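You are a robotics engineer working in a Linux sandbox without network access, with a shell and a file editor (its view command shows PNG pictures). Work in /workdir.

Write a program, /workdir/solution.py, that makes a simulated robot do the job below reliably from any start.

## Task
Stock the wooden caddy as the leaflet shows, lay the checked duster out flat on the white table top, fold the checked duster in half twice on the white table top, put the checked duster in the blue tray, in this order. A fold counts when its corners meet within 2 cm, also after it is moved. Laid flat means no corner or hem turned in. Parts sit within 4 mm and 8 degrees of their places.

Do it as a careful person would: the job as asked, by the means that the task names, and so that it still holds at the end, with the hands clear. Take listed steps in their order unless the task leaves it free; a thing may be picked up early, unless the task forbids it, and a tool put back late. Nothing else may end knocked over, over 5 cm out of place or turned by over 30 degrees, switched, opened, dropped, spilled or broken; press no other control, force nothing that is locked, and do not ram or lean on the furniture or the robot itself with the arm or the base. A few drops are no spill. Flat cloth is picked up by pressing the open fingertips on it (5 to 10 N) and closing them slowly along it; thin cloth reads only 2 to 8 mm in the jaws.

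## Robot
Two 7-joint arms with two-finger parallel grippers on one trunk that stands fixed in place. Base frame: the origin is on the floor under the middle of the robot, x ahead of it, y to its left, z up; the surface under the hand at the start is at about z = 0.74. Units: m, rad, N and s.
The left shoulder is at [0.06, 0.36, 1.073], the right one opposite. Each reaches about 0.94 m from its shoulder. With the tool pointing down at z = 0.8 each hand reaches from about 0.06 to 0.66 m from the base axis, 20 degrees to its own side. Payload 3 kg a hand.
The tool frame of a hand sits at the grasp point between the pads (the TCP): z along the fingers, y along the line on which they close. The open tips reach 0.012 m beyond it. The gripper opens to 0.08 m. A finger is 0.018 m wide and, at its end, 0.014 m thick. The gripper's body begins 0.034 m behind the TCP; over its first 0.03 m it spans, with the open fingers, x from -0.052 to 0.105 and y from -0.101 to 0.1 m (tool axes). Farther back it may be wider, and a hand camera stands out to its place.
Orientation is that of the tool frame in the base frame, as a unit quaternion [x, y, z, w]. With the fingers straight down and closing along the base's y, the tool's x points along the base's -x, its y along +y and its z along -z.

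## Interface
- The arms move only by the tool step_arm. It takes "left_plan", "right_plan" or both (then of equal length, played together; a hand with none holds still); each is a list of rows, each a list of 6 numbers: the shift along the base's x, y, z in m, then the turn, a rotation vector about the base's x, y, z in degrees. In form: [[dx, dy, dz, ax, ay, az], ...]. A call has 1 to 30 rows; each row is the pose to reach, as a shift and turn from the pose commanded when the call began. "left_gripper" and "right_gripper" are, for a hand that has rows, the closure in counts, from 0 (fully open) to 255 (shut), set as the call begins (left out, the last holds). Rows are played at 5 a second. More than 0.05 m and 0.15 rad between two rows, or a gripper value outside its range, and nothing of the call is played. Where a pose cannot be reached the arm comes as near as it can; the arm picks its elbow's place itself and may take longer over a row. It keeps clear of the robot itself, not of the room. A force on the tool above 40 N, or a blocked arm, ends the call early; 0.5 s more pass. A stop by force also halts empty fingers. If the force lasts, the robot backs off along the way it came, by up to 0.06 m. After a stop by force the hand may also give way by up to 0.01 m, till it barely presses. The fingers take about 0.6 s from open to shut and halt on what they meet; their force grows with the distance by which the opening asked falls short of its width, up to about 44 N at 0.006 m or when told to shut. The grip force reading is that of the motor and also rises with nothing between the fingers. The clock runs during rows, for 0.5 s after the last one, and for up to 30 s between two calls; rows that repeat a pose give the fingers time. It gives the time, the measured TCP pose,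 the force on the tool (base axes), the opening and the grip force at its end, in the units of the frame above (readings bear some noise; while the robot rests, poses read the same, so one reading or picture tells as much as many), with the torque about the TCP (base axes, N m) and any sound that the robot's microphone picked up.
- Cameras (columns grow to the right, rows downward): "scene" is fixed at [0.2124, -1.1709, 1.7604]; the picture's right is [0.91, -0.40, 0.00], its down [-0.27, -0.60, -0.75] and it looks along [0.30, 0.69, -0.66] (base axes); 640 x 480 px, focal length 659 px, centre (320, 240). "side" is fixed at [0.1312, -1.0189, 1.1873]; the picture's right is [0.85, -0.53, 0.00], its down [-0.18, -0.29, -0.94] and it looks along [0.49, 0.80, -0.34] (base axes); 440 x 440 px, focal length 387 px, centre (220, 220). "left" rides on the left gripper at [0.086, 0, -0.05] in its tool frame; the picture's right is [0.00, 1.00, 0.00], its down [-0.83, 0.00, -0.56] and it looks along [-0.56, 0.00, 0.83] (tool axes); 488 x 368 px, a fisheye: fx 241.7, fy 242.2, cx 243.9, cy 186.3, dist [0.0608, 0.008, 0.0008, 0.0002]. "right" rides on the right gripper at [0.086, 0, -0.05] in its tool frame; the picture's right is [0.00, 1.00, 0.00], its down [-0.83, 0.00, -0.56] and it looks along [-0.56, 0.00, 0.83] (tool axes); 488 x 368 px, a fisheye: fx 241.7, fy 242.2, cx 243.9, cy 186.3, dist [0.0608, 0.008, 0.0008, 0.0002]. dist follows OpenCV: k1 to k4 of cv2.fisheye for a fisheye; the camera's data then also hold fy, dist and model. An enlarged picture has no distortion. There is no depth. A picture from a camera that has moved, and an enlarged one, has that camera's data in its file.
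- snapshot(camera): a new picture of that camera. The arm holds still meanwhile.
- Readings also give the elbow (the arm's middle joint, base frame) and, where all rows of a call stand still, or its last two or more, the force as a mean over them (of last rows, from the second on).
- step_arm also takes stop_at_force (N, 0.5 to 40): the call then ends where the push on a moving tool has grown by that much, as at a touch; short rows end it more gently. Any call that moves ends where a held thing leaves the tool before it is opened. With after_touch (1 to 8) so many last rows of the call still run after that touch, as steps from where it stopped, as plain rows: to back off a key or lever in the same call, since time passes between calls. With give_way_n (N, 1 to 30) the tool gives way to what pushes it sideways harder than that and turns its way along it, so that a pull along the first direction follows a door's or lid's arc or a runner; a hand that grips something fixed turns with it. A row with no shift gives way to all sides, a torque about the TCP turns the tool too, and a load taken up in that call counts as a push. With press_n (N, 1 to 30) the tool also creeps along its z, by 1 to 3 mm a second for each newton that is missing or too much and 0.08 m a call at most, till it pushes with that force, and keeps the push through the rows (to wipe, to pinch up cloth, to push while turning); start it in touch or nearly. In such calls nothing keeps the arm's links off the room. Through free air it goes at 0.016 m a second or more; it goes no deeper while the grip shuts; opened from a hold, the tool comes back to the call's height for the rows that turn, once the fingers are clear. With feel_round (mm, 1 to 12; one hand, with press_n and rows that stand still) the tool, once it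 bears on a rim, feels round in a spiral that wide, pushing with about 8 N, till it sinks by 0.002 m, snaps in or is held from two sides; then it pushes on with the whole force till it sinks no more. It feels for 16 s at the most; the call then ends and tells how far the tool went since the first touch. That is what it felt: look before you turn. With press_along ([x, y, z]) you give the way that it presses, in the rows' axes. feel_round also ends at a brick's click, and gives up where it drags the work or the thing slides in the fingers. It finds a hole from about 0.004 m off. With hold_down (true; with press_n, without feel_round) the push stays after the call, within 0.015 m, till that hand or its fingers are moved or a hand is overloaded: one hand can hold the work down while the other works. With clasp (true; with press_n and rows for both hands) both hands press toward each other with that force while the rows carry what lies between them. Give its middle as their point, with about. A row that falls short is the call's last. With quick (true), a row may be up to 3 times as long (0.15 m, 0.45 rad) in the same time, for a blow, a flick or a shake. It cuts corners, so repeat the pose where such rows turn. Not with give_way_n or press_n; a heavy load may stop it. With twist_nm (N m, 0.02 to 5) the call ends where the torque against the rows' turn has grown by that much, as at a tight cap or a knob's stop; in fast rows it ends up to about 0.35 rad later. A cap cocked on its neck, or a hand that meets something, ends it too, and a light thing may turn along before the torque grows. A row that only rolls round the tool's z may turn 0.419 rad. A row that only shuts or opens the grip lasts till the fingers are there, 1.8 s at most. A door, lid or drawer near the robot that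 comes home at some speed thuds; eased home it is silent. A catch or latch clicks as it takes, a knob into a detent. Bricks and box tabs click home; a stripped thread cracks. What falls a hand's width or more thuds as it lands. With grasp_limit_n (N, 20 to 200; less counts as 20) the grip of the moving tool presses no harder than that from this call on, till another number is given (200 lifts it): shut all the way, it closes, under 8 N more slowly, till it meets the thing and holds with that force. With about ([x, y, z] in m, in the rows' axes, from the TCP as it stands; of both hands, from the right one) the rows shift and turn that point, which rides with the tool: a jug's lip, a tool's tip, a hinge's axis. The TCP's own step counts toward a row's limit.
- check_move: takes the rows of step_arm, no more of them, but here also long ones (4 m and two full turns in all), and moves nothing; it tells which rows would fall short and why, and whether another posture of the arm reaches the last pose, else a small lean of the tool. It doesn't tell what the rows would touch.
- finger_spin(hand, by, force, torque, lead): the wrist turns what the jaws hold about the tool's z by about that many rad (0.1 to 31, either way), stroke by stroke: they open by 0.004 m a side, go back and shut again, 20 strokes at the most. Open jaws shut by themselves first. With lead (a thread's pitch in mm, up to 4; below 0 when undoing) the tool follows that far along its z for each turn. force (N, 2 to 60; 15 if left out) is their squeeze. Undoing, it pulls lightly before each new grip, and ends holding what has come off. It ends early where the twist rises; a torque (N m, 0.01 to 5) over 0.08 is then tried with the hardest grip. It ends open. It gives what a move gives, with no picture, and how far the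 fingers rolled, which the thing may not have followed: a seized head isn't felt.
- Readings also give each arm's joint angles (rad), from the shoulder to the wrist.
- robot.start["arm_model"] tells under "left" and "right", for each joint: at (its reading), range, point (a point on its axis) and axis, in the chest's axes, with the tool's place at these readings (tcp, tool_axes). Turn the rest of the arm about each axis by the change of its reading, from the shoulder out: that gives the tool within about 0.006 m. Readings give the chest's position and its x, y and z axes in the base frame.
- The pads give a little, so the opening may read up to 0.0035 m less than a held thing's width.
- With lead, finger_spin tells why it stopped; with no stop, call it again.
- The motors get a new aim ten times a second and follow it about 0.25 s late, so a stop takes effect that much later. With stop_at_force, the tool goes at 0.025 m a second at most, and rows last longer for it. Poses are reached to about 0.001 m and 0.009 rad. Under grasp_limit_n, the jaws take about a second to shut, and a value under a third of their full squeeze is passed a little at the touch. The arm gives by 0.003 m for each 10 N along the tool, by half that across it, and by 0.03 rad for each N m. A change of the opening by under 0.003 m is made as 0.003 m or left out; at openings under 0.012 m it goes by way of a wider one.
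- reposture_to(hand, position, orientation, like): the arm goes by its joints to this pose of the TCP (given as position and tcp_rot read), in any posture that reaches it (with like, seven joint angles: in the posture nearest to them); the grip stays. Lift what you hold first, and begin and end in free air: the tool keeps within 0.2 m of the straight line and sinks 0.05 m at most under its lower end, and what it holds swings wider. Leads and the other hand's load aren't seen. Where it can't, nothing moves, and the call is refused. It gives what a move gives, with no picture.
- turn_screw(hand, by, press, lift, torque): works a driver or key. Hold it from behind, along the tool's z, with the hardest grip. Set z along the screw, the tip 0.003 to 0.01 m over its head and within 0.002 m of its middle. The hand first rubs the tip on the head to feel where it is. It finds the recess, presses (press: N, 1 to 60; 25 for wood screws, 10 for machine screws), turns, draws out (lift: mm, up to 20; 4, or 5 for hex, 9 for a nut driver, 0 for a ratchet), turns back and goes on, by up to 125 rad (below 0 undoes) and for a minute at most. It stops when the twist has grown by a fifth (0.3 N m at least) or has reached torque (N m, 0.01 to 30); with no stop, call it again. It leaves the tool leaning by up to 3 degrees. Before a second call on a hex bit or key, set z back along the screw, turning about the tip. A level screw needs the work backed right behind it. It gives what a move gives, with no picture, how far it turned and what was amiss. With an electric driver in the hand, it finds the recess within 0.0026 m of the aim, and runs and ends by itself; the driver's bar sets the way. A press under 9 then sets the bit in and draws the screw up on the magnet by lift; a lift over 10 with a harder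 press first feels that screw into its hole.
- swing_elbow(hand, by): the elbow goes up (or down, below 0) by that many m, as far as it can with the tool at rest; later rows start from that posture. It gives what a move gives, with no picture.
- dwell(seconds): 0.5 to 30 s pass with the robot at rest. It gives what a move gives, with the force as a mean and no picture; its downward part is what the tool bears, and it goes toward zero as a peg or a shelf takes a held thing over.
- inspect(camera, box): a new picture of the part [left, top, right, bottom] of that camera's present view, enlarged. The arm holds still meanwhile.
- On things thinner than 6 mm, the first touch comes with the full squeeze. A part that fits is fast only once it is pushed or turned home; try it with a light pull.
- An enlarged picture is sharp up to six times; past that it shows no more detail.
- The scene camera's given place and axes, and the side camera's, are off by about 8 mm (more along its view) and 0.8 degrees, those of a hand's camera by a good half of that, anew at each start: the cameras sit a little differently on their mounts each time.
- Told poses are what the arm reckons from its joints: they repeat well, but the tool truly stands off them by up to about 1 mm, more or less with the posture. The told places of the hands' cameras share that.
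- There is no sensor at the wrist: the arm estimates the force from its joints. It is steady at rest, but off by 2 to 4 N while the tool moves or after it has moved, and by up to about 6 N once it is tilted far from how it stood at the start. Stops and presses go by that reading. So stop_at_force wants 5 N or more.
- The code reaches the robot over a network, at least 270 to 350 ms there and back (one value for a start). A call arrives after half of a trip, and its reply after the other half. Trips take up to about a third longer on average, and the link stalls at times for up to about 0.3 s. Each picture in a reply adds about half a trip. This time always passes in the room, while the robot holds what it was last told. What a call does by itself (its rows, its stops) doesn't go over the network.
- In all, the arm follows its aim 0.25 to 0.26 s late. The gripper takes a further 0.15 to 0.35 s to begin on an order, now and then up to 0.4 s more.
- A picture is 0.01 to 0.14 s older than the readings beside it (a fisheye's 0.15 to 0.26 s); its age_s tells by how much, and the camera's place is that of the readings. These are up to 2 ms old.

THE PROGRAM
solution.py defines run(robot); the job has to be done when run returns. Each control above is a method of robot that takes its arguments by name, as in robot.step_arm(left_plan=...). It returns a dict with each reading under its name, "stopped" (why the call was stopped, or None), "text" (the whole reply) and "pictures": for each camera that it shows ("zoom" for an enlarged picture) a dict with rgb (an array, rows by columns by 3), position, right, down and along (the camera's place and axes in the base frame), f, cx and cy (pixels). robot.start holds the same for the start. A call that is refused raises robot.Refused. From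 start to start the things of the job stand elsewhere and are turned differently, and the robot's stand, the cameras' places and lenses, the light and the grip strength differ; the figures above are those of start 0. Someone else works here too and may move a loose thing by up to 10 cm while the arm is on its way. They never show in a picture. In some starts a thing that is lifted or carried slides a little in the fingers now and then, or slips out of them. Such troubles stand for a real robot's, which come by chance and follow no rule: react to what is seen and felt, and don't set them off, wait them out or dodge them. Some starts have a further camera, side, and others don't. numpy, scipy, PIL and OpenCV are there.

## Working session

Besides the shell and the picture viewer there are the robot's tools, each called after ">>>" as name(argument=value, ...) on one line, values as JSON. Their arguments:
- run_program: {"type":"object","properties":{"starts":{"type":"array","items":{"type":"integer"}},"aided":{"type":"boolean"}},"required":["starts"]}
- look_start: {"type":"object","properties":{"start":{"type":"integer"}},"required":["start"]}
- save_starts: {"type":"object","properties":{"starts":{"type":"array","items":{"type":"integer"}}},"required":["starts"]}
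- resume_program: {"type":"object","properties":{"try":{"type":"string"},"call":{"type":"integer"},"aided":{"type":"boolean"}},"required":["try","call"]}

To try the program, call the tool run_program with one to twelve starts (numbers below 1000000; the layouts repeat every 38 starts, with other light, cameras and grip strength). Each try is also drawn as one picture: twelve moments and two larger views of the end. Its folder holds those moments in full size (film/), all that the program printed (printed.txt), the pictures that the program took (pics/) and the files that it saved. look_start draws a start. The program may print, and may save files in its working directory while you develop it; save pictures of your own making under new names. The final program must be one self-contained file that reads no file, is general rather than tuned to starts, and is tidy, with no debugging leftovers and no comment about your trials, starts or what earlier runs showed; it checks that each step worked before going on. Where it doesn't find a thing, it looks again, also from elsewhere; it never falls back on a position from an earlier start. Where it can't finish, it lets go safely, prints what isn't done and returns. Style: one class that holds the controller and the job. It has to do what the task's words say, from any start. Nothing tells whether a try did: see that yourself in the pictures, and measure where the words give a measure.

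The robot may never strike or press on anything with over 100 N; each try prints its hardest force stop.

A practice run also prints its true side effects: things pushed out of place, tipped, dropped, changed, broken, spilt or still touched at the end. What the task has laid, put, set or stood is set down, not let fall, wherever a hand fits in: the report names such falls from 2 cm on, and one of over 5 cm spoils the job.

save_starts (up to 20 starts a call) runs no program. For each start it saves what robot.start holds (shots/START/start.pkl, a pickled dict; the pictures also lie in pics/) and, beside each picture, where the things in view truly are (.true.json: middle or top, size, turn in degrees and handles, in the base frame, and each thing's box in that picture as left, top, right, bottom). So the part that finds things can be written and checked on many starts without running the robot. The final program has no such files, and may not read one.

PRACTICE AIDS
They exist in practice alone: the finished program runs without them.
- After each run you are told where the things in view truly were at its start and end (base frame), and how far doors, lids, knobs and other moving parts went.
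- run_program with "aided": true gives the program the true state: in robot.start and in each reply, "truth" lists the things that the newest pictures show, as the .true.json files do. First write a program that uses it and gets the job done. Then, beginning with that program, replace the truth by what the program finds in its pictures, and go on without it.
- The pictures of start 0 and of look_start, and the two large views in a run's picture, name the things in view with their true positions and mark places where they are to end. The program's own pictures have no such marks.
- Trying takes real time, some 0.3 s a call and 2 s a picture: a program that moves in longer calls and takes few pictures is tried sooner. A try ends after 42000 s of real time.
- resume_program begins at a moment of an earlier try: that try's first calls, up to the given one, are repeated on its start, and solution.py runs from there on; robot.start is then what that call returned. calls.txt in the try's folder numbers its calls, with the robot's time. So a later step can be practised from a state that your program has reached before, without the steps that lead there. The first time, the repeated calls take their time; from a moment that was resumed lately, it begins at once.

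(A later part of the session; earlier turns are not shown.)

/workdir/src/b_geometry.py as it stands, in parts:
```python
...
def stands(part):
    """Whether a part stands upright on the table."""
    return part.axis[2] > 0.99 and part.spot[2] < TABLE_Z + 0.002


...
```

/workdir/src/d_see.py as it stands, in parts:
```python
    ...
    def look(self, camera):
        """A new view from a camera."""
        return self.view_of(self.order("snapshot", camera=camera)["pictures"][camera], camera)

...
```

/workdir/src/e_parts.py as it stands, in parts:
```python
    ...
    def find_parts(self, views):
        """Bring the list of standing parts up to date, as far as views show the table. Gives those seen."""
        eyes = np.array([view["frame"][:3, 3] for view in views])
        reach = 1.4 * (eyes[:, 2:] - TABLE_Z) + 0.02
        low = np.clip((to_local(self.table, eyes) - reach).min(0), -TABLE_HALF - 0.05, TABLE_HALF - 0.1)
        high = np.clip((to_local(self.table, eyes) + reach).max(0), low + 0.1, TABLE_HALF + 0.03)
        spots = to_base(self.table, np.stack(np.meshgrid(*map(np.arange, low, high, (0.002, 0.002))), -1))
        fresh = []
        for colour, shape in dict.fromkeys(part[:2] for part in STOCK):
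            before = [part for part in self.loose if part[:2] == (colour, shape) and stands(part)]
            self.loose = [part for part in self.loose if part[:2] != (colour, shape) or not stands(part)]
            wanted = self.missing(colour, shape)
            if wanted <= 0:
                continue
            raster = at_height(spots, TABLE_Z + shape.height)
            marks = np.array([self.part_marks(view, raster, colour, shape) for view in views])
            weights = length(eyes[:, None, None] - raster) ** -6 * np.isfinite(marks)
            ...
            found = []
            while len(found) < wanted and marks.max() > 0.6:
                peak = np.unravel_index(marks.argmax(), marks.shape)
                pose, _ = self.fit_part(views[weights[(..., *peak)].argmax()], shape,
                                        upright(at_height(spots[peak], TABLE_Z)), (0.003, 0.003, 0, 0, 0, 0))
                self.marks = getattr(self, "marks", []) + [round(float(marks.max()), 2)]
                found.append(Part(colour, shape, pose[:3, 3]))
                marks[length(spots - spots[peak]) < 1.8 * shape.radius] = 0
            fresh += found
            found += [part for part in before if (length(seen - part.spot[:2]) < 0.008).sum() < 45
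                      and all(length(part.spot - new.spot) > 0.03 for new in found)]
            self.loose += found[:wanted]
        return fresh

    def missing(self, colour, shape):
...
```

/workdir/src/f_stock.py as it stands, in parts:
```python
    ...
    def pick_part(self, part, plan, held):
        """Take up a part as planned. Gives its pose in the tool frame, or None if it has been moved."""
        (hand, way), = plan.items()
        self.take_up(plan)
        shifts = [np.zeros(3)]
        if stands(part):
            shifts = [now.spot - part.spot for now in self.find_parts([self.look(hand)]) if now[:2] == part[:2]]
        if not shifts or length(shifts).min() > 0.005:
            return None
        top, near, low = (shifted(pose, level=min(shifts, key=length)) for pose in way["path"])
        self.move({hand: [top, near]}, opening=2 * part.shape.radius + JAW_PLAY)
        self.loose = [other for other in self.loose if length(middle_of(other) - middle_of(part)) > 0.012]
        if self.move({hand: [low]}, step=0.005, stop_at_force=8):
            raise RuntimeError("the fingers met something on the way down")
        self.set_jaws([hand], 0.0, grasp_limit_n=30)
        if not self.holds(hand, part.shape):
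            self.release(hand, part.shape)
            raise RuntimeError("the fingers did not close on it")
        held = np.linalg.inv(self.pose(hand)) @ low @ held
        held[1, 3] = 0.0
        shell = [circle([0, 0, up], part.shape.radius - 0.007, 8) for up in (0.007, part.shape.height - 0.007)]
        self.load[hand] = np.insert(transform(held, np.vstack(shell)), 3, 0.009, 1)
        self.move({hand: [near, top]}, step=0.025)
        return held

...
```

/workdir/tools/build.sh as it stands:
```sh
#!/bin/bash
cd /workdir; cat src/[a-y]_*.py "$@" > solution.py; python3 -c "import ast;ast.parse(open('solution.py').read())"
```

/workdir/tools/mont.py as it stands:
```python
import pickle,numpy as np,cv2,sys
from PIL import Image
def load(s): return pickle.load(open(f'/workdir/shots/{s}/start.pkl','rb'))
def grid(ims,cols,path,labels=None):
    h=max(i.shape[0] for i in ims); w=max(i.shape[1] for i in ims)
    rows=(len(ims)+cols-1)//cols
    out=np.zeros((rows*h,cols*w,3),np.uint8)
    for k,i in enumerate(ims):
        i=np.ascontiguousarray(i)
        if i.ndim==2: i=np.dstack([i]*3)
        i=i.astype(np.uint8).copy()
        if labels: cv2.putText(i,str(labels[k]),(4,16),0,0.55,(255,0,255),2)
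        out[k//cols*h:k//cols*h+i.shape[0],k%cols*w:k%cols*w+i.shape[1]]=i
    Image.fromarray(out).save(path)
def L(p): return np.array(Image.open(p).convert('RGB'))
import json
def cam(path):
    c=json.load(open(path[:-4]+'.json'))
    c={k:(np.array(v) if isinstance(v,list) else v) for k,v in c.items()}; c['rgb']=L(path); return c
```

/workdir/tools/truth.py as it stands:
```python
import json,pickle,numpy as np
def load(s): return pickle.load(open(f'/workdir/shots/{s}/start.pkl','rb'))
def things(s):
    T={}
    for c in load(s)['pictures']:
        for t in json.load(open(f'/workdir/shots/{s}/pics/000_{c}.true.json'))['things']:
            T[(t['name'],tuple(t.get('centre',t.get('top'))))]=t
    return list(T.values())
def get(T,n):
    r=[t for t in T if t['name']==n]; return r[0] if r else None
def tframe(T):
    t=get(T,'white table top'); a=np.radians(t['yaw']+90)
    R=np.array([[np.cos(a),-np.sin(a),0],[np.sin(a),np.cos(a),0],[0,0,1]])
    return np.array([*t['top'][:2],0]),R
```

```bash
cd /workdir; for s in 1 7 2 8; do echo "=== $s"; grep -v '^#' runs/021_start$s/log.txt | grep -B14 -m1 Traceback | cut -c1-220; grep '^#' runs/021_start$s/log.txt | tail -n 3 | cut -c1-200; done; cat tools/lib.py
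```

```text
=== 1
[ 0.7305 -0.1246 -0.1666] [ 0.9283  0.232  -0.1888] [0.7473 0.2357 2.8967] [ 0.6866 -0.1404  0.8067  0.0398  0.0921  0.035   0.81  ] [0.86, 0.84, 0.84, 1.0, 0.78, 0.92, 0.93, 0.96, 0.91, 0.72]
===== green spool
  plan left plan_seating 0.0
  held [ 0.6207 -0.0689] 0.79 [ 0.596  -0.0405 -0.0838] [0.2759 0.2224] 0.78
  left [-0.5819  0.495   0.1011] 0.0
  sits [-1.3967  0.0294] 0.8125 1.0
===== yellow spool
  plan left plan_seating 0.0
  held [0.8449 0.2738] 0.69 [0.427  0.2217 0.3918] [0.1685 0.4421] 0.78
  left [ 0.0804 -0.5138 -0.0006] 0.0
  sits [ 0.0238 -0.7763] 0.625 1.0
===== red spool
LAY 0.7
Traceback (most recent call last):
#67 116.2/99 snap left  
#68 119.4/101 repo  l n0 p[0.7427, 0.4411, 0.873] f[-1.4, 2.5, -1.4] w0.0551 dq 0.02 
#69 119.4/101 snap left  
=== 7
[ 0.7075 -0.1372 -0.0305] [ 0.8411  0.2769 -0.0562] [0.6571 0.2324 0.031 ] [ 0.6529 -0.1778  0.4383  0.0415  0.1081  0.035   0.81  ] [0.83, 0.83, 0.84, 1.0, 0.83, 0.94, 0.96, 0.93, 0.92, 0.81]
===== green spool
LAY 0.7
Traceback (most recent call last):
#41 64.4/45 snap scene  
#42 78.3/65 repo  l n0 p[0.5327, 0.1882, 0.873] f[1.6, -0.1, -0.5] w0.0801 dq 0.02 
#43 78.3/66 snap left  
=== 2
  left [0.3253 0.4225 0.7807] 0.0
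  sits [ 0.2108 -0.1497] 0.5375 1.0
===== yellow spool
  plan left plan_seating 0.0
  held [-0.1509  0.2571] 0.4 [-0.947   0.3884  0.9396] [0.0119 0.2872] 0.77
  left [-0.2648 -0.3161  0.9393] 0.0
  sits [0.2428 0.6166] 0.6125 1.0
===== red spool
  plan left plan_seating 14.323944878270593
  held [1.306  0.3422] 0.31 [0.2354 0.3748 0.9214] [0.0534 0.1014] 0.98
  left [-0.6052  0.6543  1.1212] 0.0
  sits [-0.1131  0.1278] 0.65 1.0
===== white spool
LAY 0.7
Traceback (most recent call last):
#83 149.0/126 snap left  
#84 153.1/128 repo  l n0 p[0.4393, 0.5156, 0.8732] f[-1.9, 0.3, -0.4] w0.0547 dq 0.01 
#85 153.1/129 snap left  
=== 8
[ 0.8289 -0.0482 -0.0453] [ 0.9923  0.3658 -0.0675] [0.8321 0.3767 0.0431] [ 0.6844 -0.0904  0.8067  0.0403  0.0794  0.035   0.81  ] [0.91, 0.83, 0.97, 1.0, 0.9, 0.9, 0.89, 0.88, 0.86, 0.8]
===== green spool
  plan left plan_seating 14.323944878270593
  held [0.8251 0.3278] 0.72 [-8.7409  1.0038  4.71  ] [9.0774 3.3357] 0.49
  left [ 0.3465 -0.0987  0.2988] 0.0
  sits [-1.1278 -0.5029] 0.6625 1.0
===== yellow spool
LAY 0.7
Traceback (most recent call last):
#55 100.5/79 snap left  
#56 104.0/81 repo  l n0 p[0.7445, 0.1333, 0.8731] f[0.4, -0.6, 0.1] w0.055 dq 0.01 
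#57 104.0/81 snap left  
import sys,glob,types,pickle,time; sys.path.insert(0,'/workdir/tools')
import numpy as np, cv2
import truth as TR
from mont import grid as montage, L
np.set_printoptions(precision=4,suppress=True,linewidth=170)
exec(''.join(open(f).read() for f in sorted(glob.glob('/workdir/src/[a-y]_*.py'))))
def job(s):
    return Job(types.SimpleNamespace(start=TR.load(s)))
def start_views(j): return [j.view_of(p,c) for c,p in j.robot.start['pictures'].items()]
def u8(im): return np.nan_to_num(im).clip(0,255).astype(np.uint8)
def topshow(im): return np.ascontiguousarray(u8(im).swapaxes(0,1)[::-1,::-1])
def unpack(x):
    if isinstance(x,dict): return {k:(v.astype(np.float32) if k in('image','whole') else unpack(v)) for k,v in x.items()}
    if isinstance(x,(list,tuple)): return [unpack(v) for v in x]
    return x
def undump(p): return unpack(pickle.load(open(p,'rb')))
class Fake:
    """kinematic stand-in for the robot"""
    class Refused(Exception): pass
    def __init__(s,n): s.start=TR.load(n); s.job=None; s.n=0
    def put(s,h,q):
        T=s.job.flange(h,q[None])[0]; return {h+'_position':T[:3,3],h+'_tcp_rot':Rotation.from_matrix(T[:3,:3]).as_quat(),h+'_joint angles':q,'stopped':None,'text':''}
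    def reposture_to(s,hand,like,**k): s.n+=1; return s.put(hand,np.array(like))
    def snapshot(s,camera): return {'pictures':{camera:s.start['pictures'][camera]}}
    def step_arm(s,**a):
        r={}
        for h in HANDS:
            if h+'_plan' in a:
                q=s.job.joints(h)[None]; T=s.job.aim[h]
                for row in a[h+'_plan']:
                    q,ok=s.job.solve(h,q,rigid(Rotation.from_rotvec(row[3:],degrees=True).as_matrix()@T[:3,:3],T[:3,3]+row[:3])[None],3)
                r.update(s.put(h,q[0]))
                if h+'_gripper' in a: r[h+'_gripper_width']=max(0.003,0.08*(1-a[h+'_gripper']/255))
        return r
def fake(n):
    r=Fake(n); r.job=Job(r); return r.job

def recal(j,S,more=()):
    for h in HANDS:
        V,c=S[h]; j.mount[h]=np.eye(4)
        for v in V: j.remount(v)
        j.fit_mount(h,V,j.track_features(V,c))
    for v in [*S['survey'],*more]: j.remount(v)

def truth_job(s):
    j=fake(s); T=TR.things(s); V=start_views(j)
    def pl(n):
        t=TR.get(T,n); return np.array([*t.get('centre',t.get('top'))[:2],np.radians(t['yaw']+90)])
    j.table=pl('white table top'); j.tray=pl('tray'); j.find_leaflet(V)
    for h in HANDS: j.park(h)
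    j.caddy=pl('wooden caddy')
    for t in T:
        for sh in (SPOOL,POT,ROLL):
            if sh.name in t['name']: j.loose.append(Part(t['name'].split()[0],sh,at_height(t['centre'],TABLE_Z)))
    j.T=T
    return j
exec(open('/workdir/dev/hook.py').read())
```

```bash
cd /workdir; python3 - <<'E'
p='src/f_stock.py'; s=open(p).read()
old='''        shifts = [np.zeros(3)]
        if stands(part):
            shifts = [now.spot - part.spot for now in self.find_parts([self.look(hand)]) if now[:2] == part[:2]]
        if not shifts'''
new='''        self.find_parts([self.look(hand)])
        shifts = [now.spot - part.spot for now in self.loose if now[:2] == part[:2]]
        if not shifts'''
assert old in s; s=s.replace(old,new); open(p,'w').write(s)
p='src/e_parts.py'; s=open(p).read()
s=s.replace(' as far as views show the table. Gives those seen."""',' as far as views show the table."""').replace("        fresh = []\n","").replace("            fresh += found\n","").replace("        return fresh\n","")
open(p,'w').write(s)
E
tools/build.sh dev/hook.py dev/r4.py
```

```text
(no output)
```

>>> run_program(starts=[1,7,2,8], aided=true)

```text
start 1: the program ran to its end; ended at 331 s after 174 calls; force stops 0; side effects: none; picture: runs/022_start1/film.png
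truly, at the start (base frame, m): wooden caddy middle [0.748, 0.236, 0.78], turned 76.0 degrees; white sleeving spool middle [0.554, 0.506, 0.762], turned 127.0 degrees; red sleeving spool middle [0.744, 0.442, 0.762], turned -60.0 degrees; yellow sleeving spool middle [0.618, 0.288, 0.762], turned -131.0 degrees; green sleeving spool middle [0.652, 0.484, 0.762], turned 44.0 degrees; blue terminal pot middle [0.59, 0.214, 0.764], turned 10.0 degrees; red terminal pot middle [0.598, 0.036, 0.764], turned -86.0 degrees; yellow terminal pot middle [0.877, 0.49, 0.764], turned 155.0 degrees; amber tape roll middle [0.519, 0.108, 0.749], turned -40.0 degrees; amber tape roll middle [0.583, 0.406, 0.749], turned 106.0 degrees; amber tape roll middle [0.875, 0.399, 0.749], turned 94.0 degrees; checked duster middle [0.687, -0.141, 0.766], its own corners [[0.574, -0.076, 0.741], [0.688, -0.132, 0.741], [0.79, -0.191, 0.741], [0.66, -0.113, 0.805]], 17% lying open; white table top top [0.73, -0.124, 0.74], turned -100.0 degrees; tray top [0.639, -0.534, 0.744], turned -87.0 degrees
truly, at the end (base frame, m): wooden caddy middle [0.748, 0.236, 0.78], turned 76.0 degrees; white sleeving spool middle [0.691, 0.155, 0.78], turned -137.0 degrees; red sleeving spool middle [0.706, 0.215, 0.78], turned 178.0 degrees; yellow sleeving spool middle [0.72, 0.275, 0.78], turned -110.0 degrees; green sleeving spool middle [0.737, 0.334, 0.78], turned 4.0 degrees; blue terminal pot middle [0.59, 0.214, 0.764], turned 10.0 degrees; red terminal pot middle [0.598, 0.036, 0.764], turned -86.0 degrees; yellow terminal pot middle [0.877, 0.49, 0.764], turned 155.0 degrees; amber tape roll middle [0.519, 0.108, 0.749], turned -40.0 degrees; amber tape roll middle [0.583, 0.406, 0.749],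 turned 106.0 degrees; amber tape roll middle [0.875, 0.399, 0.749], turned 94.0 degrees; checked duster middle [0.687, -0.141, 0.766], its own corners [[0.574, -0.076, 0.741], [0.688, -0.132, 0.741], [0.79, -0.191, 0.741], [0.66, -0.113, 0.805]], 17% lying open; white table top top [0.73, -0.124, 0.74], turned -100.0 degrees; tray top [0.639, -0.534, 0.744], turned -87.0 degrees; caddy leaflet middle [1.018, 0.216, 0.873], turned -100.0 degrees; blue tray middle [0.639, -0.534, 0.757], turned -87.0 degrees

start 7: the program ran to its end; ended at 386 s after 200 calls; force stops 0; side effects: sk spool red on the floor; picture: runs/022_start7/film.png
truly, at the start (base frame, m): wooden caddy middle [0.658, 0.233, 0.78], turned -88.0 degrees; white sleeving spool middle [0.446, 0.36, 0.762], turned -26.0 degrees; red sleeving spool middle [0.519, 0.507, 0.762], turned -55.0 degrees; yellow sleeving spool middle [0.618, 0.416, 0.762], turned -67.0 degrees; green sleeving spool middle [0.533, 0.19, 0.762], turned -51.0 degrees; blue terminal pot middle [0.461, -0.034, 0.764], turned -15.0 degrees; red terminal pot middle [0.422, 0.135, 0.764], turned 44.0 degrees; yellow terminal pot middle [0.766, 0.27, 0.764], turned 89.0 degrees; amber tape roll middle [0.43, 0.451, 0.749], turned -128.0 degrees; amber tape roll middle [0.43, 0.243, 0.749], turned -121.0 degrees; amber tape roll middle [0.622, 0.499, 0.749], turned 105.0 degrees; checked duster middle [0.657, -0.17, 0.767], its own corners [[0.571, -0.063, 0.747], [0.622, -0.144, 0.741], [0.764, -0.259, 0.741], [0.597, -0.243, 0.741]], 19% lying open; white table top top [0.709, -0.137, 0.74], turned -92.0 degrees; tray top [0.552, -0.502, 0.744], turned -106.0 degrees
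truly, at the end (base frame, m): wooden caddy middle [0.658, 0.233, 0.78], turned -88.0 degrees; white sleeving spool middle [0.446, 0.36, 0.762], turned -26.0 degrees; red sleeving spool middle [0.159, -0.301, 0.022], turned -149.0 degrees; yellow sleeving spool middle [0.695, 0.204, 0.78], turned -147.0 degrees; green sleeving spool middle [0.697, 0.143, 0.78], turned 17.0 degrees; blue terminal pot middle [0.461, -0.034, 0.764], turned -15.0 degrees; red terminal pot middle [0.422, 0.135, 0.764], turned 44.0 degrees; yellow terminal pot middle [0.766, 0.27, 0.764], turned 89.0 degrees; amber tape roll middle [0.43, 0.451, 0.749], turned -128.0 degrees; amber tape roll middle [0.43, 0.243, 0.749], turned -121.0 degrees; amber tape roll middle [0.622, 0.499, 0.749], turned 105.0 degrees; checked duster middle [0.657, -0.17, 0.767], its own corners [[0.571, -0.063, 0.747], [0.622, -0.144, 0.741], [0.764, -0.259, 0.741], [0.597, -0.243, 0.741]], 19% lying open; white table top top [0.709, -0.137, 0.74], turned -92.0 degrees; tray top [0.552, -0.502, 0.744], turned -106.0 degrees; blue tray middle [0.552, -0.502, 0.757], turned -106.0 degrees

start 2: the program ran to its end; ended at 312 s after 156 calls; force stops 0; side effects: none; picture: runs/022_start2/film.png
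truly, at the start (base frame, m): wooden caddy middle [0.654, 0.505, 0.78], turned -78.0 degrees; white sleeving spool middle [0.438, 0.516, 0.762], turned -82.0 degrees; red sleeving spool middle [0.506, 0.689, 0.762], turned -5.0 degrees; yellow sleeving spool middle [0.484, 0.337, 0.762], turned 147.0 degrees; green sleeving spool middle [0.64, 0.674, 0.762], turned -92.0 degrees; blue terminal pot middle [0.64, 0.25, 0.764], turned -131.0 degrees; red terminal pot middle [0.447, 0.443, 0.764], turned -82.0 degrees; yellow terminal pot middle [0.745, 0.616, 0.764], turned -55.0 degrees; amber tape roll middle [0.373, 0.582, 0.749], turned -9.0 degrees; amber tape roll middle [0.5, 0.611, 0.749], turned 97.0 degrees; amber tape roll middle [0.526, 0.471, 0.749], turned 26.0 degrees; checked duster middle [0.682, 0.139, 0.765], its own corners [[0.568, 0.217, 0.741], [0.648, 0.15, 0.741], [0.817, 0.047, 0.743], [0.631, 0.051, 0.741]], 21% lying open; white table top top [0.785, 0.116, 0.74], turned -78.0 degrees; tray top [0.754, -0.284, 0.744], turned -69.0 degrees
truly, at the end (base frame, m): wooden caddy middle [0.659, 0.5, 0.78], turned -83.0 degrees; white sleeving spool middle [0.682, 0.595, 0.78], turned 70.0 degrees; red sleeving spool middle [0.689, 0.534, 0.78], turned -139.0 degrees; yellow sleeving spool middle [0.697, 0.474, 0.78], turned 173.0 degrees; green sleeving spool middle [0.706, 0.413, 0.78], turned -115.0 degrees; blue terminal pot middle [0.64, 0.25, 0.764], turned -131.0 degrees; red terminal pot middle [0.447, 0.443, 0.764], turned -82.0 degrees; yellow terminal pot middle [0.633, 0.477, 0.77], turned -45.0 degrees; amber tape roll middle [0.373, 0.582, 0.749], turned -9.0 degrees; amber tape roll middle [0.5, 0.611, 0.749], turned 97.0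 degrees; amber tape roll middle [0.526, 0.471, 0.749], turned 26.0 degrees; checked duster middle [0.682, 0.139, 0.765], its own corners [[0.568, 0.217, 0.741], [0.648, 0.15, 0.741], [0.817, 0.047, 0.743], [0.631, 0.051, 0.741]], 21% lying open; white table top top [0.785, 0.116, 0.74], turned -78.0 degrees; tray top [0.754, -0.284, 0.744], turned -69.0 degrees

start 8: the program ran to its end; ended at 2249 s after 905 calls; force stops 2, the hardest at 40 N; side effects: none; picture: runs/022_start8/film.png
truly, at the start (base frame, m): wooden caddy middle [0.833, 0.377, 0.78], turned -88.0 degrees; white sleeving spool middle [0.665, 0.324, 0.762], turned 6.0 degrees; red sleeving spool middle [0.596, 0.502, 0.762], turned 113.0 degrees; yellow sleeving spool middle [0.744, 0.133, 0.762], turned -32.0 degrees; green sleeving spool middle [0.582, 0.264, 0.762], turned -50.0 degrees; blue terminal pot middle [0.689, 0.522, 0.764], turned 171.0 degrees; red terminal pot middle [0.553, 0.357, 0.764], turned -72.0 degrees; yellow terminal pot middle [0.795, 0.557, 0.764], turned -36.0 degrees; amber tape roll middle [0.605, 0.587, 0.749], turned -20.0 degrees; amber tape roll middle [0.71, 0.441, 0.749], turned -99.0 degrees; amber tape roll middle [0.703, 0.595, 0.749], turned 70.0 degrees; checked duster middle [0.68, -0.085, 0.766], its own corners [[0.563, -0.041, 0.744], [0.648, -0.094, 0.741], [0.797, -0.149, 0.741], [0.618, -0.128, 0.755]], 18% lying open; white table top top [0.829, -0.048, 0.74], turned -93.0 degrees; tray top [0.767, -0.503, 0.744], turned -75.0 degrees
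truly, at the end (base frame, m): wooden caddy middle [0.784, 0.048, 0.78], turned -135.0 degrees; white sleeving spool middle [0.876, 0.09, 0.78], turned -62.0 degrees; red sleeving spool middle [0.832, 0.046, 0.78], turned 112.0 degrees; yellow sleeving spool middle [0.788, 0.002, 0.78], turned 3.0 degrees; green sleeving spool middle [0.745, -0.042, 0.78], turned -37.0 degrees; blue terminal pot middle [0.831, 0.134, 0.77], turned 77.0 degrees; red terminal pot middle [0.791, 0.094, 0.77], turned -44.0 degrees; yellow terminal pot middle [0.751, 0.055, 0.77], turned -141.0 degrees; amber tape roll middle [0.698, 0.009, 0.786], turned -27.0 degrees; amber tape roll middle [0.701, 0.009, 0.767], turned -129.0 degrees; amber tape roll middle [0.577, 0.164, 0.749], turned -157.0 degrees; checked duster middle [0.673, -0.098, 0.765], its own corners [[0.559, -0.037, 0.744], [0.644, -0.097, 0.741], [0.799, -0.15, 0.741], [0.608, -0.153, 0.741]], 19% lying open; white table top top [0.829, -0.048, 0.74], turned -93.0 degrees; tray top [0.767, -0.503, 0.744], turned -75.0 degrees
```

```bash
cd /workdir; for s in 1 7 2; do echo "=== $s"; grep -v '^#' runs/022_start$s/log.txt | grep -v '^  File\|^    \|held\|sits' | cut -c1-200; done
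```

```text
=== 1
[ 0.7293 -0.1257 -0.1732] [ 0.9294  0.2345 -0.1908] [0.7469 0.2361 2.8952] [ 0.6853 -0.1395  0.8067  0.0383  0.0935  0.035   0.81  ] [0.86, 0.84, 0.84, 1.0, 0.85, 0.92, 0.91, 0.96, 0.91, 0.73]
===== green spool
  plan left plan_seating 0.0
  left [ 0.689  -0.0853 -0.1043] 0.0
===== yellow spool
  plan left plan_seating 0.0
  left [-0.1081  0.0069  1.0986] 0.0
===== red spool
LAY 0.7
  stray spot [ 0.4533 -0.2257  0.768 ] 0.9773092902494136
  STRAY TRUTH [([0.452, -0.226, 0.761], 90)]
  stray [ 0.452  -0.2248  0.7598] [ 0.9657  0.2574 -0.0334] [0.9514 0.9502 0.9497 0.9496]
  plan left plan_standing 34.37746770784938
  MOVED red sleeving spool [0.451, -0.221, 0.775] [0.451, -0.221, 0.762] 174.0 174.0 tilt 0
  plan left plan_seating 0.0
  left [0.0204 0.0035 0.3997] 0.0
===== white spool
LAY 0.7
  MOVED white sleeving spool [0.45, -0.219, 0.774] [0.45, -0.219, 0.761] 120.0 120.0 tilt 90
  stray spot [ 0.4493 -0.2177  0.768 ] 0.9999999999999996
  STRAY TRUTH [([0.449, -0.217, 0.761], 90)]
  stray [ 0.4496 -0.2167  0.7629] [0.8273 0.5576 0.068 ] [0.8396 0.8387 0.8386 0.8378]
  plan left plan_standing 34.37746770784938
  MOVED white sleeving spool [0.448, -0.22, 0.775] [0.448, -0.22, 0.762] -178.0 -178.0 tilt 1
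  plan left plan_seating 0.0
  left [-0.0349  0.7706  0.2989] 0.0
===== yellow pot
LAY 0.7
Traceback (most recent call last):
ValueError: not enough values to unpack (expected 2, got 0)

During handling of the above exception, another exception occurred:

Traceback (most recent call last):
numpy.linalg.LinAlgError: 0-dimensional array given. Array must be at least two-dimensional
=== 7
[ 0.7086 -0.1372 -0.0316] [ 0.8426  0.278  -0.0627] [0.6569 0.2324 0.0296] [ 0.6517 -0.178   0.4266  0.0423  0.1071  0.035   0.81  ] [0.83, 0.83, 0.84, 1.0, 0.83, 0.93, 0.94, 0.93, 0.92, 0.82]
===== green spool
LAY 0.7
  MOVED green sleeving spool [0.446, -0.209, 0.774] [0.446, -0.209, 0.761] -60.0 -60.0 tilt 90
  stray spot [ 0.4446 -0.2052  0.768 ] 0.948367188563954
  STRAY TRUTH [([0.445, -0.207, 0.761], 90)]
  stray [ 0.4446 -0.2081  0.761 ] [ 0.8911  0.4483 -0.0699] [0.8798 0.8777 0.8775 0.876 ]
  plan left plan_standing 34.37746770784938
  plan left plan_seating 0.0
  MOVED green sleeving spool [0.447, -0.21, 0.762] [0.397, -0.192, 0.762] -6.0 -3.0 tilt 0
Trouble with the green spool: the fingers did not close on it
  TRUTH [([0.388, -0.189, 0.762], 0)]
  stray spot [ 0.3846 -0.1852  0.768 ] 0.9150466317521463
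  STRAY TRUTH [([0.388, -0.189, 0.762], 0)]
  stray [ 0.3877 -0.1893  0.7618] [ 0.0151 -0.0282 -0.9995] [0.9748 0.9745 0.9738 0.9723]
  plan left plan_seating 0.0
  left [1.0625 1.0395 0.7999] 0.0
===== yellow spool
  plan left plan_seating 0.0
  left [0.8197 0.4727 0.1007] 0.0
===== red spool
  plan left plan_seating 14.323944878270593
  TRUTH [([0.683, 0.296, 0.779], 90)]
  stray spot [0.6846 0.3068 0.768 ] 0.8797975351201368
  STRAY TRUTH [([0.683, 0.296, 0.779], 90)]
  stray [0.6829 0.2954 0.7787] [ 0.0501 -0.9987 -0.0083] [0.9439 0.9413 0.9409 0.9408]
  plan left plan_laying 89.95437383553924
  MOVED red sleeving spool [0.447, -0.209, 0.775] [0.446, -0.209, 0.761] 136.0 136.0 tilt 90
  plan left plan_standing 34.37746770784938
  MOVED red sleeving spool [0.446, -0.209, 0.761] [0.313, -0.197, 0.701] 135.0 -159.0 tilt 17
  MOVED red sleeving spool [0.313, -0.197, 0.701] [0.191, -0.203, 0.053] -159.0 -84.0 tilt 93
  TRUTH [([0.191, -0.203, 0.053], 93)]
  MOVED red sleeving spool [0.191, -0.203, 0.053] [0.159, -0.301, 0.022] -84.0 -149.0 tilt 0
Traceback (most recent call last):
RuntimeError: it was not found
=== 2
[0.7852 0.1161 0.201 ] [0.8426 0.4908 0.2935] [0.6555 0.5047 0.2008] [0.6924 0.1178 0.4784 0.044  0.1014 0.035  0.81  ] [0.84, 0.94, 0.84, 1.0, 0.83, 0.91, 0.92, 0.93, 0.91, 0.78]
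===== green spool
  plan left plan_seating 0.0
  left [0.5936 0.086  1.4465] 0.0
===== yellow spool
  plan left plan_seating 0.0
  left [ 0.2683 -0.0855  0.5979] 0.0
===== red spool
  plan left plan_seating 14.323944878270593
  left [ 0.1161 -0.0479  0.0008] 0.0
===== white spool
LAY 0.7
  MOVED white sleeving spool [0.558, -0.073, 0.774] [0.558, -0.073, 0.762] -45.0 -45.0 tilt 90
  stray spot [ 0.5532 -0.0719  0.768 ] 0.9999999999999996
  STRAY TRUTH [([0.556, -0.07, 0.761], 90)]
  stray [ 0.5568 -0.0696  0.7634] [-0.6542 -0.7512 -0.0879] [0.8171 0.817  0.8152 0.8151]
  plan left plan_standing 34.37746770784938
  MOVED white sleeving spool [0.559, -0.073, 0.774] [0.559, -0.073, 0.762] -22.0 -22.0 tilt 1
  plan left plan_seating 0.0
  left [0.2275 0.2779 0.6537] 0.0
===== yellow pot
  plan left plan_seating 0.0
  left [-0.5009 -0.1888  8.4019] 0.0
  MOVED white sleeving spool [0.671, 0.604, 0.78] [0.682, 0.595, 0.78] 74.0 70.0 tilt 0
  left [ 2.0922 -5.5126 -0.7013] 0.0
===== red pot
LAY 0.7
Traceback (most recent call last):
ValueError: not enough values to unpack (expected 2, got 0)

During handling of the above exception, another exception occurred:

Traceback (most recent call last):
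numpy.linalg.LinAlgError: 0-dimensional array given. Array must be at least two-dimensional
```

```bash
cd /workdir; for s in 8; do echo "=== $s"; grep -v '^#' runs/022_start$s/log.txt | grep -v '^  File\|^    \|held\|sits\|stray spot\|MOVED' | cut -c1-150 | head -n 130; done
```

```text
=== 8
[ 0.8291 -0.0467 -0.0406] [ 0.993   0.3661 -0.0663] [0.8318 0.3772 0.0457] [ 0.6826 -0.0872  0.8067  0.0403  0.0766  0.035   0.81  ] [0.9, 0.83, 0.97,
===== green spool
  plan left plan_seating 14.323944878270593
  left [-0.0975  0.8806  0.5261] 0.0
===== yellow spool
LAY 0.7
Traceback (most recent call last):
===== red spool
  plan left plan_seating 14.323944878270593
  left [-0.2158 -0.2048  0.3012] 0.0
===== white spool
LAY 0.7
  STRAY TRUTH [([0.575, 0.164, 0.761], 90)]
  stray [0.576  0.1654 0.7612] [-0.4411 -0.8922 -0.0971] [0.7988 0.7957 0.7949 0.7935]
  plan left plan_standing 34.37746770784938
  TRUTH [([0.62, 0.213, 0.762], 0)]
  STRAY TRUTH [([0.62, 0.213, 0.762], 0)]
  stray [0.6196 0.2141 0.7642] [-0.1321  0.0087 -0.9912] [0.8885 0.8884 0.8878 0.8869]
  plan left plan_seating 14.323944878270593
  left [-0.4237 -0.1704 -0.0004] 0.0
===== yellow pot
  plan left plan_seating 0.0
  left [0.4071 0.427  8.7974] 0.0
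  left [-0.839  -5.2176 -0.2032] 0.0
===== red pot
LAY 0.7
  STRAY TRUTH [([0.582, 0.161, 0.758], 88)]
  stray [0.5819 0.1623 0.7578] [-0.5117 -0.8548  0.0866] [0.9651 0.9643 0.964  0.9637]
  plan left plan_standing 34.37746770784938
  plan left plan_seating 0.0
  TRUTH [([0.58, 0.145, 0.764], 0)]
  STRAY TRUTH [([0.58, 0.145, 0.764], 0)]
  stray [0.5798 0.1463 0.7623] [-0.0078  0.0042  1.    ] [0.9621 0.9607 0.9604 0.9587]
  plan left plan_seating 0.0
  left [-0.0367  0.2952 -0.0014] 0.0
===== blue pot
  plan left plan_seating 0.0
  plan left plan_seating 0.0
  left [0.4105 0.4768 0.4893] 0.0
===== amber tape roll
  plan left plan_seating 0.0
  left [-0.5207  0.2278 10.7422] 0.01100000000000001
Trouble with the amber tape roll: it does not sit in its place
  TRUTH [([0.605, 0.587, 0.749], 0), ([0.8, 0.28, 0.767], 0), ([0.703, 0.595, 0.749], 0)]
  STRAY TRUTH [([0.605, 0.587, 0.749], 0), ([0.8, 0.28, 0.767], 0), ([0.703, 0.595, 0.749], 0)]
  stray [0.7994 0.2809 0.7668] [ 0.0214 -0.0152  0.9997] [0.9905 0.9902 0.9902 0.99  ]
===== amber tape roll
  plan left plan_seating 14.323944878270593
  left [0.5946 0.3844 0.1994] 0.0
Trouble with the amber tape roll: it does not sit in its place
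  TRUTH [([0.802, 0.278, 0.786], 0), ([0.801, 0.279, 0.767], 0), ([0.703, 0.595, 0.749], 0)]
  STRAY TRUTH [([0.802, 0.278, 0.786], 0), ([0.801, 0.279, 0.767], 0), ([0.703, 0.595, 0.749], 0)]
  stray [0.7024 0.5961 0.7488] [-0.0409 -0.0067 -0.9991] [0.9872 0.9858 0.9852 0.9564]
  plan left plan_seating 14.323944878270593
  left [-0.0753 -0.1445 18.8027] 0.0
  left [ 3.356  -4.545  16.2039] 0.0
  SLID [-1.3312 -2.3279  2.798 ] 0
  left [ 0.5879  0.5465 18.1608] 0.0
  left [-2.6754 -4.4364 17.1608] 0.0
  SLID [-1.6586 -1.5334  2.3409] 0
  left [ 0.2809 -0.6264 18.7853] 0.0
  left [-2.8082 -5.65   18.1855] 0.0
Trouble with the amber tape roll: it would not go into its seat
  TRUTH [([0.801, 0.261, 0.786], 0), ([0.801, 0.26, 0.767], 0), ([0.799, 0.259, 0.852], 0)]
  plan left plan_seating 0.0
  left [-0.4078 -0.4263 18.7979] 0.0
  left [ 0.9698 -5.8353 17.5008] 0.0
  left [ 1.136  -0.2606 17.4005] 0.0
  left [-2.4547 -4.7094 17.3   ] 0.0
  left [ 0.6512  0.19   17.5981] 0.0
  left [-2.9561 -4.615  17.6028] 0.0
  left [ 0.3445  0.1516 18.8389] 0.0
  left [-2.7221 -5.1333 18.9386] 0.0
Trouble with the amber tape roll: it would not go into its seat
  TRUTH [([0.796, 0.236, 0.786], 0), ([0.798, 0.235, 0.767], 0), ([0.795, 0.233, 0.85], 0)]
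  plan left plan_seating 0.0
  left [ 0.1724  0.0703 18.9008] 0.0
  left [-3.4742 -4.5524 17.9977] 0.0
  left [ 1.2403 -0.1979 17.9025] 0.0
  left [-2.8736 -4.1599 17.5043] 0.0
  left [-0.0441 -0.0067 17.6007] 0.0
  left [-4.013  -5.2583 17.8034] 0.0
  left [ 0.4853  0.1024 17.5007] 0.0
  left [-3.1904 -4.8459 17.6022] 0.0
Trouble with the amber tape roll: it would not go into its seat
  TRUTH [([0.787, 0.211, 0.786], 0), ([0.789, 0.211, 0.767], 0), ([0.786, 0.209, 0.85], 0)]
  plan left plan_seating 0.0
  left [ 0.4478  0.1513 18.9998] 0.0
  left [-3.2481 -4.7971 18.095 ] 0.0
  left [ 1.0962 -0.749  18.0999] 0.0
  left [-2.3317 -5.8727 17.6016] 0.0
  left [ 0.3316  0.3828 17.8034] 1.1102230246251565e-16
  left [-3.2684 -4.7172 17.4034] 1.1102230246251565e-16
  left [ 0.659   0.609  17.6043] 0.0
  left [-3.227  -3.9291 17.5018] 0.0
Trouble with the amber tape roll: it would not go into its seat
  TRUTH [([0.777, 0.186, 0.786], 0), ([0.779, 0.185, 0.767], 0), ([0.776, 0.184, 0.85], 0)]
  plan left plan_seating 0.0
  left [ 0.6085  0.2559 18.6969] 0.0
  left [-0.592  -5.1016 17.5943] 0.0
  left [ 0.1423  0.1125 17.6929] 0.0
  left [-2.0461 -9.7117 15.601 ] 0.0
  SLID [-1.1291 -2.1042  2.8004] 0
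  left [ 0.591   0.3398 18.2796] 0.0
  left [-2.4405 -4.7419 17.1783] 0.0
Trouble with the amber tape roll: it would not go into its seat
  TRUTH [([0.774, 0.163, 0.786], 0), ([0.774, 0.163, 0.767], 0), ([0.772, 0.161, 0.85], 0)]
  plan left plan_seating 0.0
  left [ 0.9574  0.3478 18.6947] 0.0
  left [-3.9407 -4.4868 17.7973] 0.0
  left [ 0.6187 -0.5408 17.8987] 0.0
  left [-3.0438 -4.9343 17.4987] 0.0
  left [ 1.0402  0.871  17.6026] 0.0
  left [-2.6807 -4.315  17.6086] 0.0
  left [ 0.8943  0.3252 17.8004] 0.0
  left [-3.8999 -4.3186 17.3974] 0.0
Trouble with the amber tape roll: it would not go into its seat
  TRUTH [([0.762, 0.14, 0.786], 0), ([0.762, 0.14, 0.767], 0), ([0.76, 0.139, 0.845], 0)]
  plan left plan_seating 0.0
  left [ 0.2061  0.5803 18.8054] 0.0
  left [-3.288  -4.0249 17.5973] 0.0
  left [ 0.6556  0.8004 17.7988] 0.0
  left [-2.9533 -3.8597 17.6007] 0.0
  left [ 0.4824 -0.3432 17.6007] 0.0
```

```bash
cd /workdir; grep 'sits' runs/022_start*/log.txt | cut -c1-150; grep -n -B22 -A3 'MOVED red sleeving spool \[0.446, -0.209, 0.761\]' runs/022_start7/log.txt | cut -c1-170; for s in 1 2; do grep -v '^#' runs/022_start$s/log.txt | tail -n 32 | head -n 3;  grep '^#' runs/022_start$s/log.txt | tail -n 2; done; grep -A14 -m1 'LAY' runs/022_start8/log.txt | cut -c1-170
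```

```text
runs/022_start1/log.txt:  sits [ 0.0878 -1.8669] 0.7375 1.0
runs/022_start1/log.txt:  sits [-0.7254  0.0915] 0.5875 1.0
runs/022_start1/log.txt:  sits [0.2076 0.6666] 0.7375 1.0
runs/022_start1/log.txt:  sits [0.5056 0.8184] 0.6375 1.0
runs/022_start2/log.txt:  sits [-0.1746 -0.2107] 0.625 1.0
runs/022_start2/log.txt:  sits [-0.2781  0.1424] 0.675 1.0
runs/022_start2/log.txt:  sits [-0.4371  0.1562] 0.65 1.0
runs/022_start2/log.txt:  sits [0.3102 0.655 ] 0.6375 1.0
runs/022_start2/log.txt:  sits [-0.9441 -1.1603] 0.925 1.0
runs/022_start7/log.txt:  sits [0.24   1.1926] 0.8125 1.0
runs/022_start7/log.txt:  sits [0.4046 0.9654] 0.625 1.0
runs/022_start8/log.txt:  sits [-1.6384  0.5138] 0.6625 1.0
runs/022_start8/log.txt:  sits [-0.9887 -0.8687] 0.7625 1.0
runs/022_start8/log.txt:  sits [-0.5378  0.606 ] 0.6875 1.0
runs/022_start8/log.txt:  sits [-0.5906 -1.4804] 0.7125 1.0
runs/022_start8/log.txt:  sits [-1.4212 -0.8274] 0.7 1.0
runs/022_start8/log.txt:  sits [-0.3609 -0.1526] 0.725 1.0
runs/022_start8/log.txt:  sits [-0.248   0.4908] 0.575 1.0
runs/022_start8/log.txt:  sits [-0.3614  0.088 ] 0.4 1.0
runs/022_start8/log.txt:  sits [0.0052 0.3822] 0.375 1.0
177-  STRAY TRUTH [([0.683, 0.296, 0.779], 90)]
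178-  stray [0.6829 0.2954 0.7787] [ 0.0501 -0.9987 -0.0083] [0.9439 0.9413 0.9409 0.9408]
179-  plan left plan_laying 89.95437383553924
180-#148 273.4/208 repo  l n0 p[0.6837, 0.2956, 0.8626] f[-0.6, -2.8, -1.6] w0.0798 dq 0.02 
181-#149 273.4/208 snap left  
182-#150 276.2/210 step  l n3 p[0.6827, 0.2957, 0.8091] f[-0.7, -2.3, 0.6] w0.0549  
183-#151 278.4/211 step  l n7 p[0.6832, 0.2956, 0.7795] f[0.2, -1.6, -0.1] w0.0549  stop_at_force 
184-#152 280.4/213 step  l n1 p[0.6831, 0.2956, 0.7796] f[0.3, -1.4, -0.2] w0.0427  
185-#153 282.2/215 step  l n5 p[0.6827, 0.2959, 0.8619] f[1.1, -1.5, -0.4] w0.0427  
186-#154 283.7/217 repo  l n0 p[0.6824, 0.296, 0.9318] f[1.6, -1.9, -2.4] w0.0427 dq 0.00 
187-#155 286.8/220 repo  l n0 p[0.4472, -0.2083, 0.8634] f[-0.9, -2.5, -0.6] w0.0427 dq 0.00 
188-#156 289.1/222 step  l n4 p[0.4468, -0.2093, 0.7756] f[2.3, -0.5, 0.6] w0.0427  
189-  MOVED red sleeving spool [0.447, -0.209, 0.775] [0.446, -0.209, 0.761] 136.0 136.0 tilt 90
190-#157 290.8/223 step  l n4 p[0.4463, -0.2092, 0.7615] f[0.3, -0.4, 0.3] w0.0427  stop_at_force 
191-#158 292.2/224 step  l n1 p[0.4463, -0.2091, 0.7614] f[0.2, -0.2, 0.7] w0.0549  
192-#159 293.9/225 step  l n4 p[0.4461, -0.2086, 0.8807] f[2.2, -1.6, -1.5] w0.0549  
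193-  plan left plan_standing 34.37746770784938
194-#160 300.2/230 repo  l n0 p[0.4426, -0.2131, 0.8632] f[-0.5, -2.3, -1.4] w0.0549 dq 0.03 
195-#161 300.2/231 snap left  
196-#162 302.5/232 step  l n3 p[0.4425, -0.2123, 0.7922] f[-0.3, -1.8, -2.3] w0.0549  
197-#163 304.7/233 step  l n7 p[0.4424, -0.2129, 0.7622] f[-1.1, -2.4, -1.5] w0.0549  stop_at_force 
198-#164 306.7/235 step  l n1 p[0.4424, -0.2131, 0.7623] f[-1.0, -2.3, -1.3] w0.0437  
199:  MOVED red sleeving spool [0.446, -0.209, 0.761] [0.313, -0.197, 0.701] 135.0 -159.0 tilt 17
200-#165 308.7/236 step  l n5 p[0.4427, -0.2125, 0.8628] f[-2.1, -3.4, -2.2] w0.0339  stopped in row 5 (left hand): the held thing left the tool; the commanded pose is no
201-Trouble with the red spool: stopped in row 5 (left hand): the held thing left the tool; the commanded pose is now the measured one
202-  MOVED red sleeving spool [0.313, -0.197, 0.701] [0.191, -0.203, 0.053] -159.0 -84.0 tilt 93
  held [ 0.1467 -0.3004] 0.61 [ 1.8236 -0.216  -0.8637] [2.4893 2.087 ] 0.59
  left [-0.0349  0.7706  0.2989] 0.0
  sits [0.5056 0.8184] 0.6375 1.0
#173 330.6/254 repo  l n0 p[0.8736, 0.4887, 0.8794] f[-1.5, 2.5, -1.0] w0.0555 dq 0.03 
#174 330.6/255 snap left  
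  MOVED white sleeving spool [0.671, 0.604, 0.78] [0.682, 0.595, 0.78] 74.0 70.0 tilt 0
  left [ 2.0922 -5.5126 -0.7013] 0.0
  sits [-0.9441 -1.1603] 0.925 1.0
#155 311.3/280 repo  l n0 p[0.448, 0.4407, 0.8791] f[0.9, -2.5, -0.6] w0.0468 dq 0.04 
#156 311.3/280 snap left  
LAY 0.7
#56 105.0/86 repo  l n0 p[0.744, 0.1341, 0.8735] f[-0.8, -1.7, 0.6] w0.055 dq 0.02 
#57 105.0/86 snap left  
#58 107.2/87 step  l n3 p[0.7439, 0.1338, 0.8034] f[0.1, -1.5, 0.3] w0.055  
#59 109.5/88 step  l n7 p[0.7442, 0.1337, 0.7731] f[-0.3, -1.6, 0.6] w0.055  stop_at_force 
#60 111.4/89 step  l n1 p[0.7441, 0.1337, 0.7731] f[-0.2, -1.9, 0.6] w0.0438  
  MOVED yellow sleeving spool [0.744, 0.133, 0.762] [0.773, 0.171, 0.761] -33.0 -40.0 tilt 90
#61 113.3/91 step  l n5 p[0.744, 0.1337, 0.8721] f[-0.6, -1.9, 0.6] w0.0  stopped in row 5 (left hand): the held thing left the tool; the commanded pose is now the measur
Traceback (most recent call last):
  File "solution.py", line 1534, in run
    print('LAY',lean); held=job.pick_part(part,pk,held); job.set_down('left',held,step,job.plan_laying); p=job.loose.pop()
                            ~~~~~~~~~~~~~^^^^^^^^^^^^^^
  File "solution.py", line 1330, in pick_part
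    self.move({hand: [near, top]}, step=0.025)
    ~~~~~~~~~^^^^^^^^^^^^^^^^^^^^^^^^^^^^^^^^^
```

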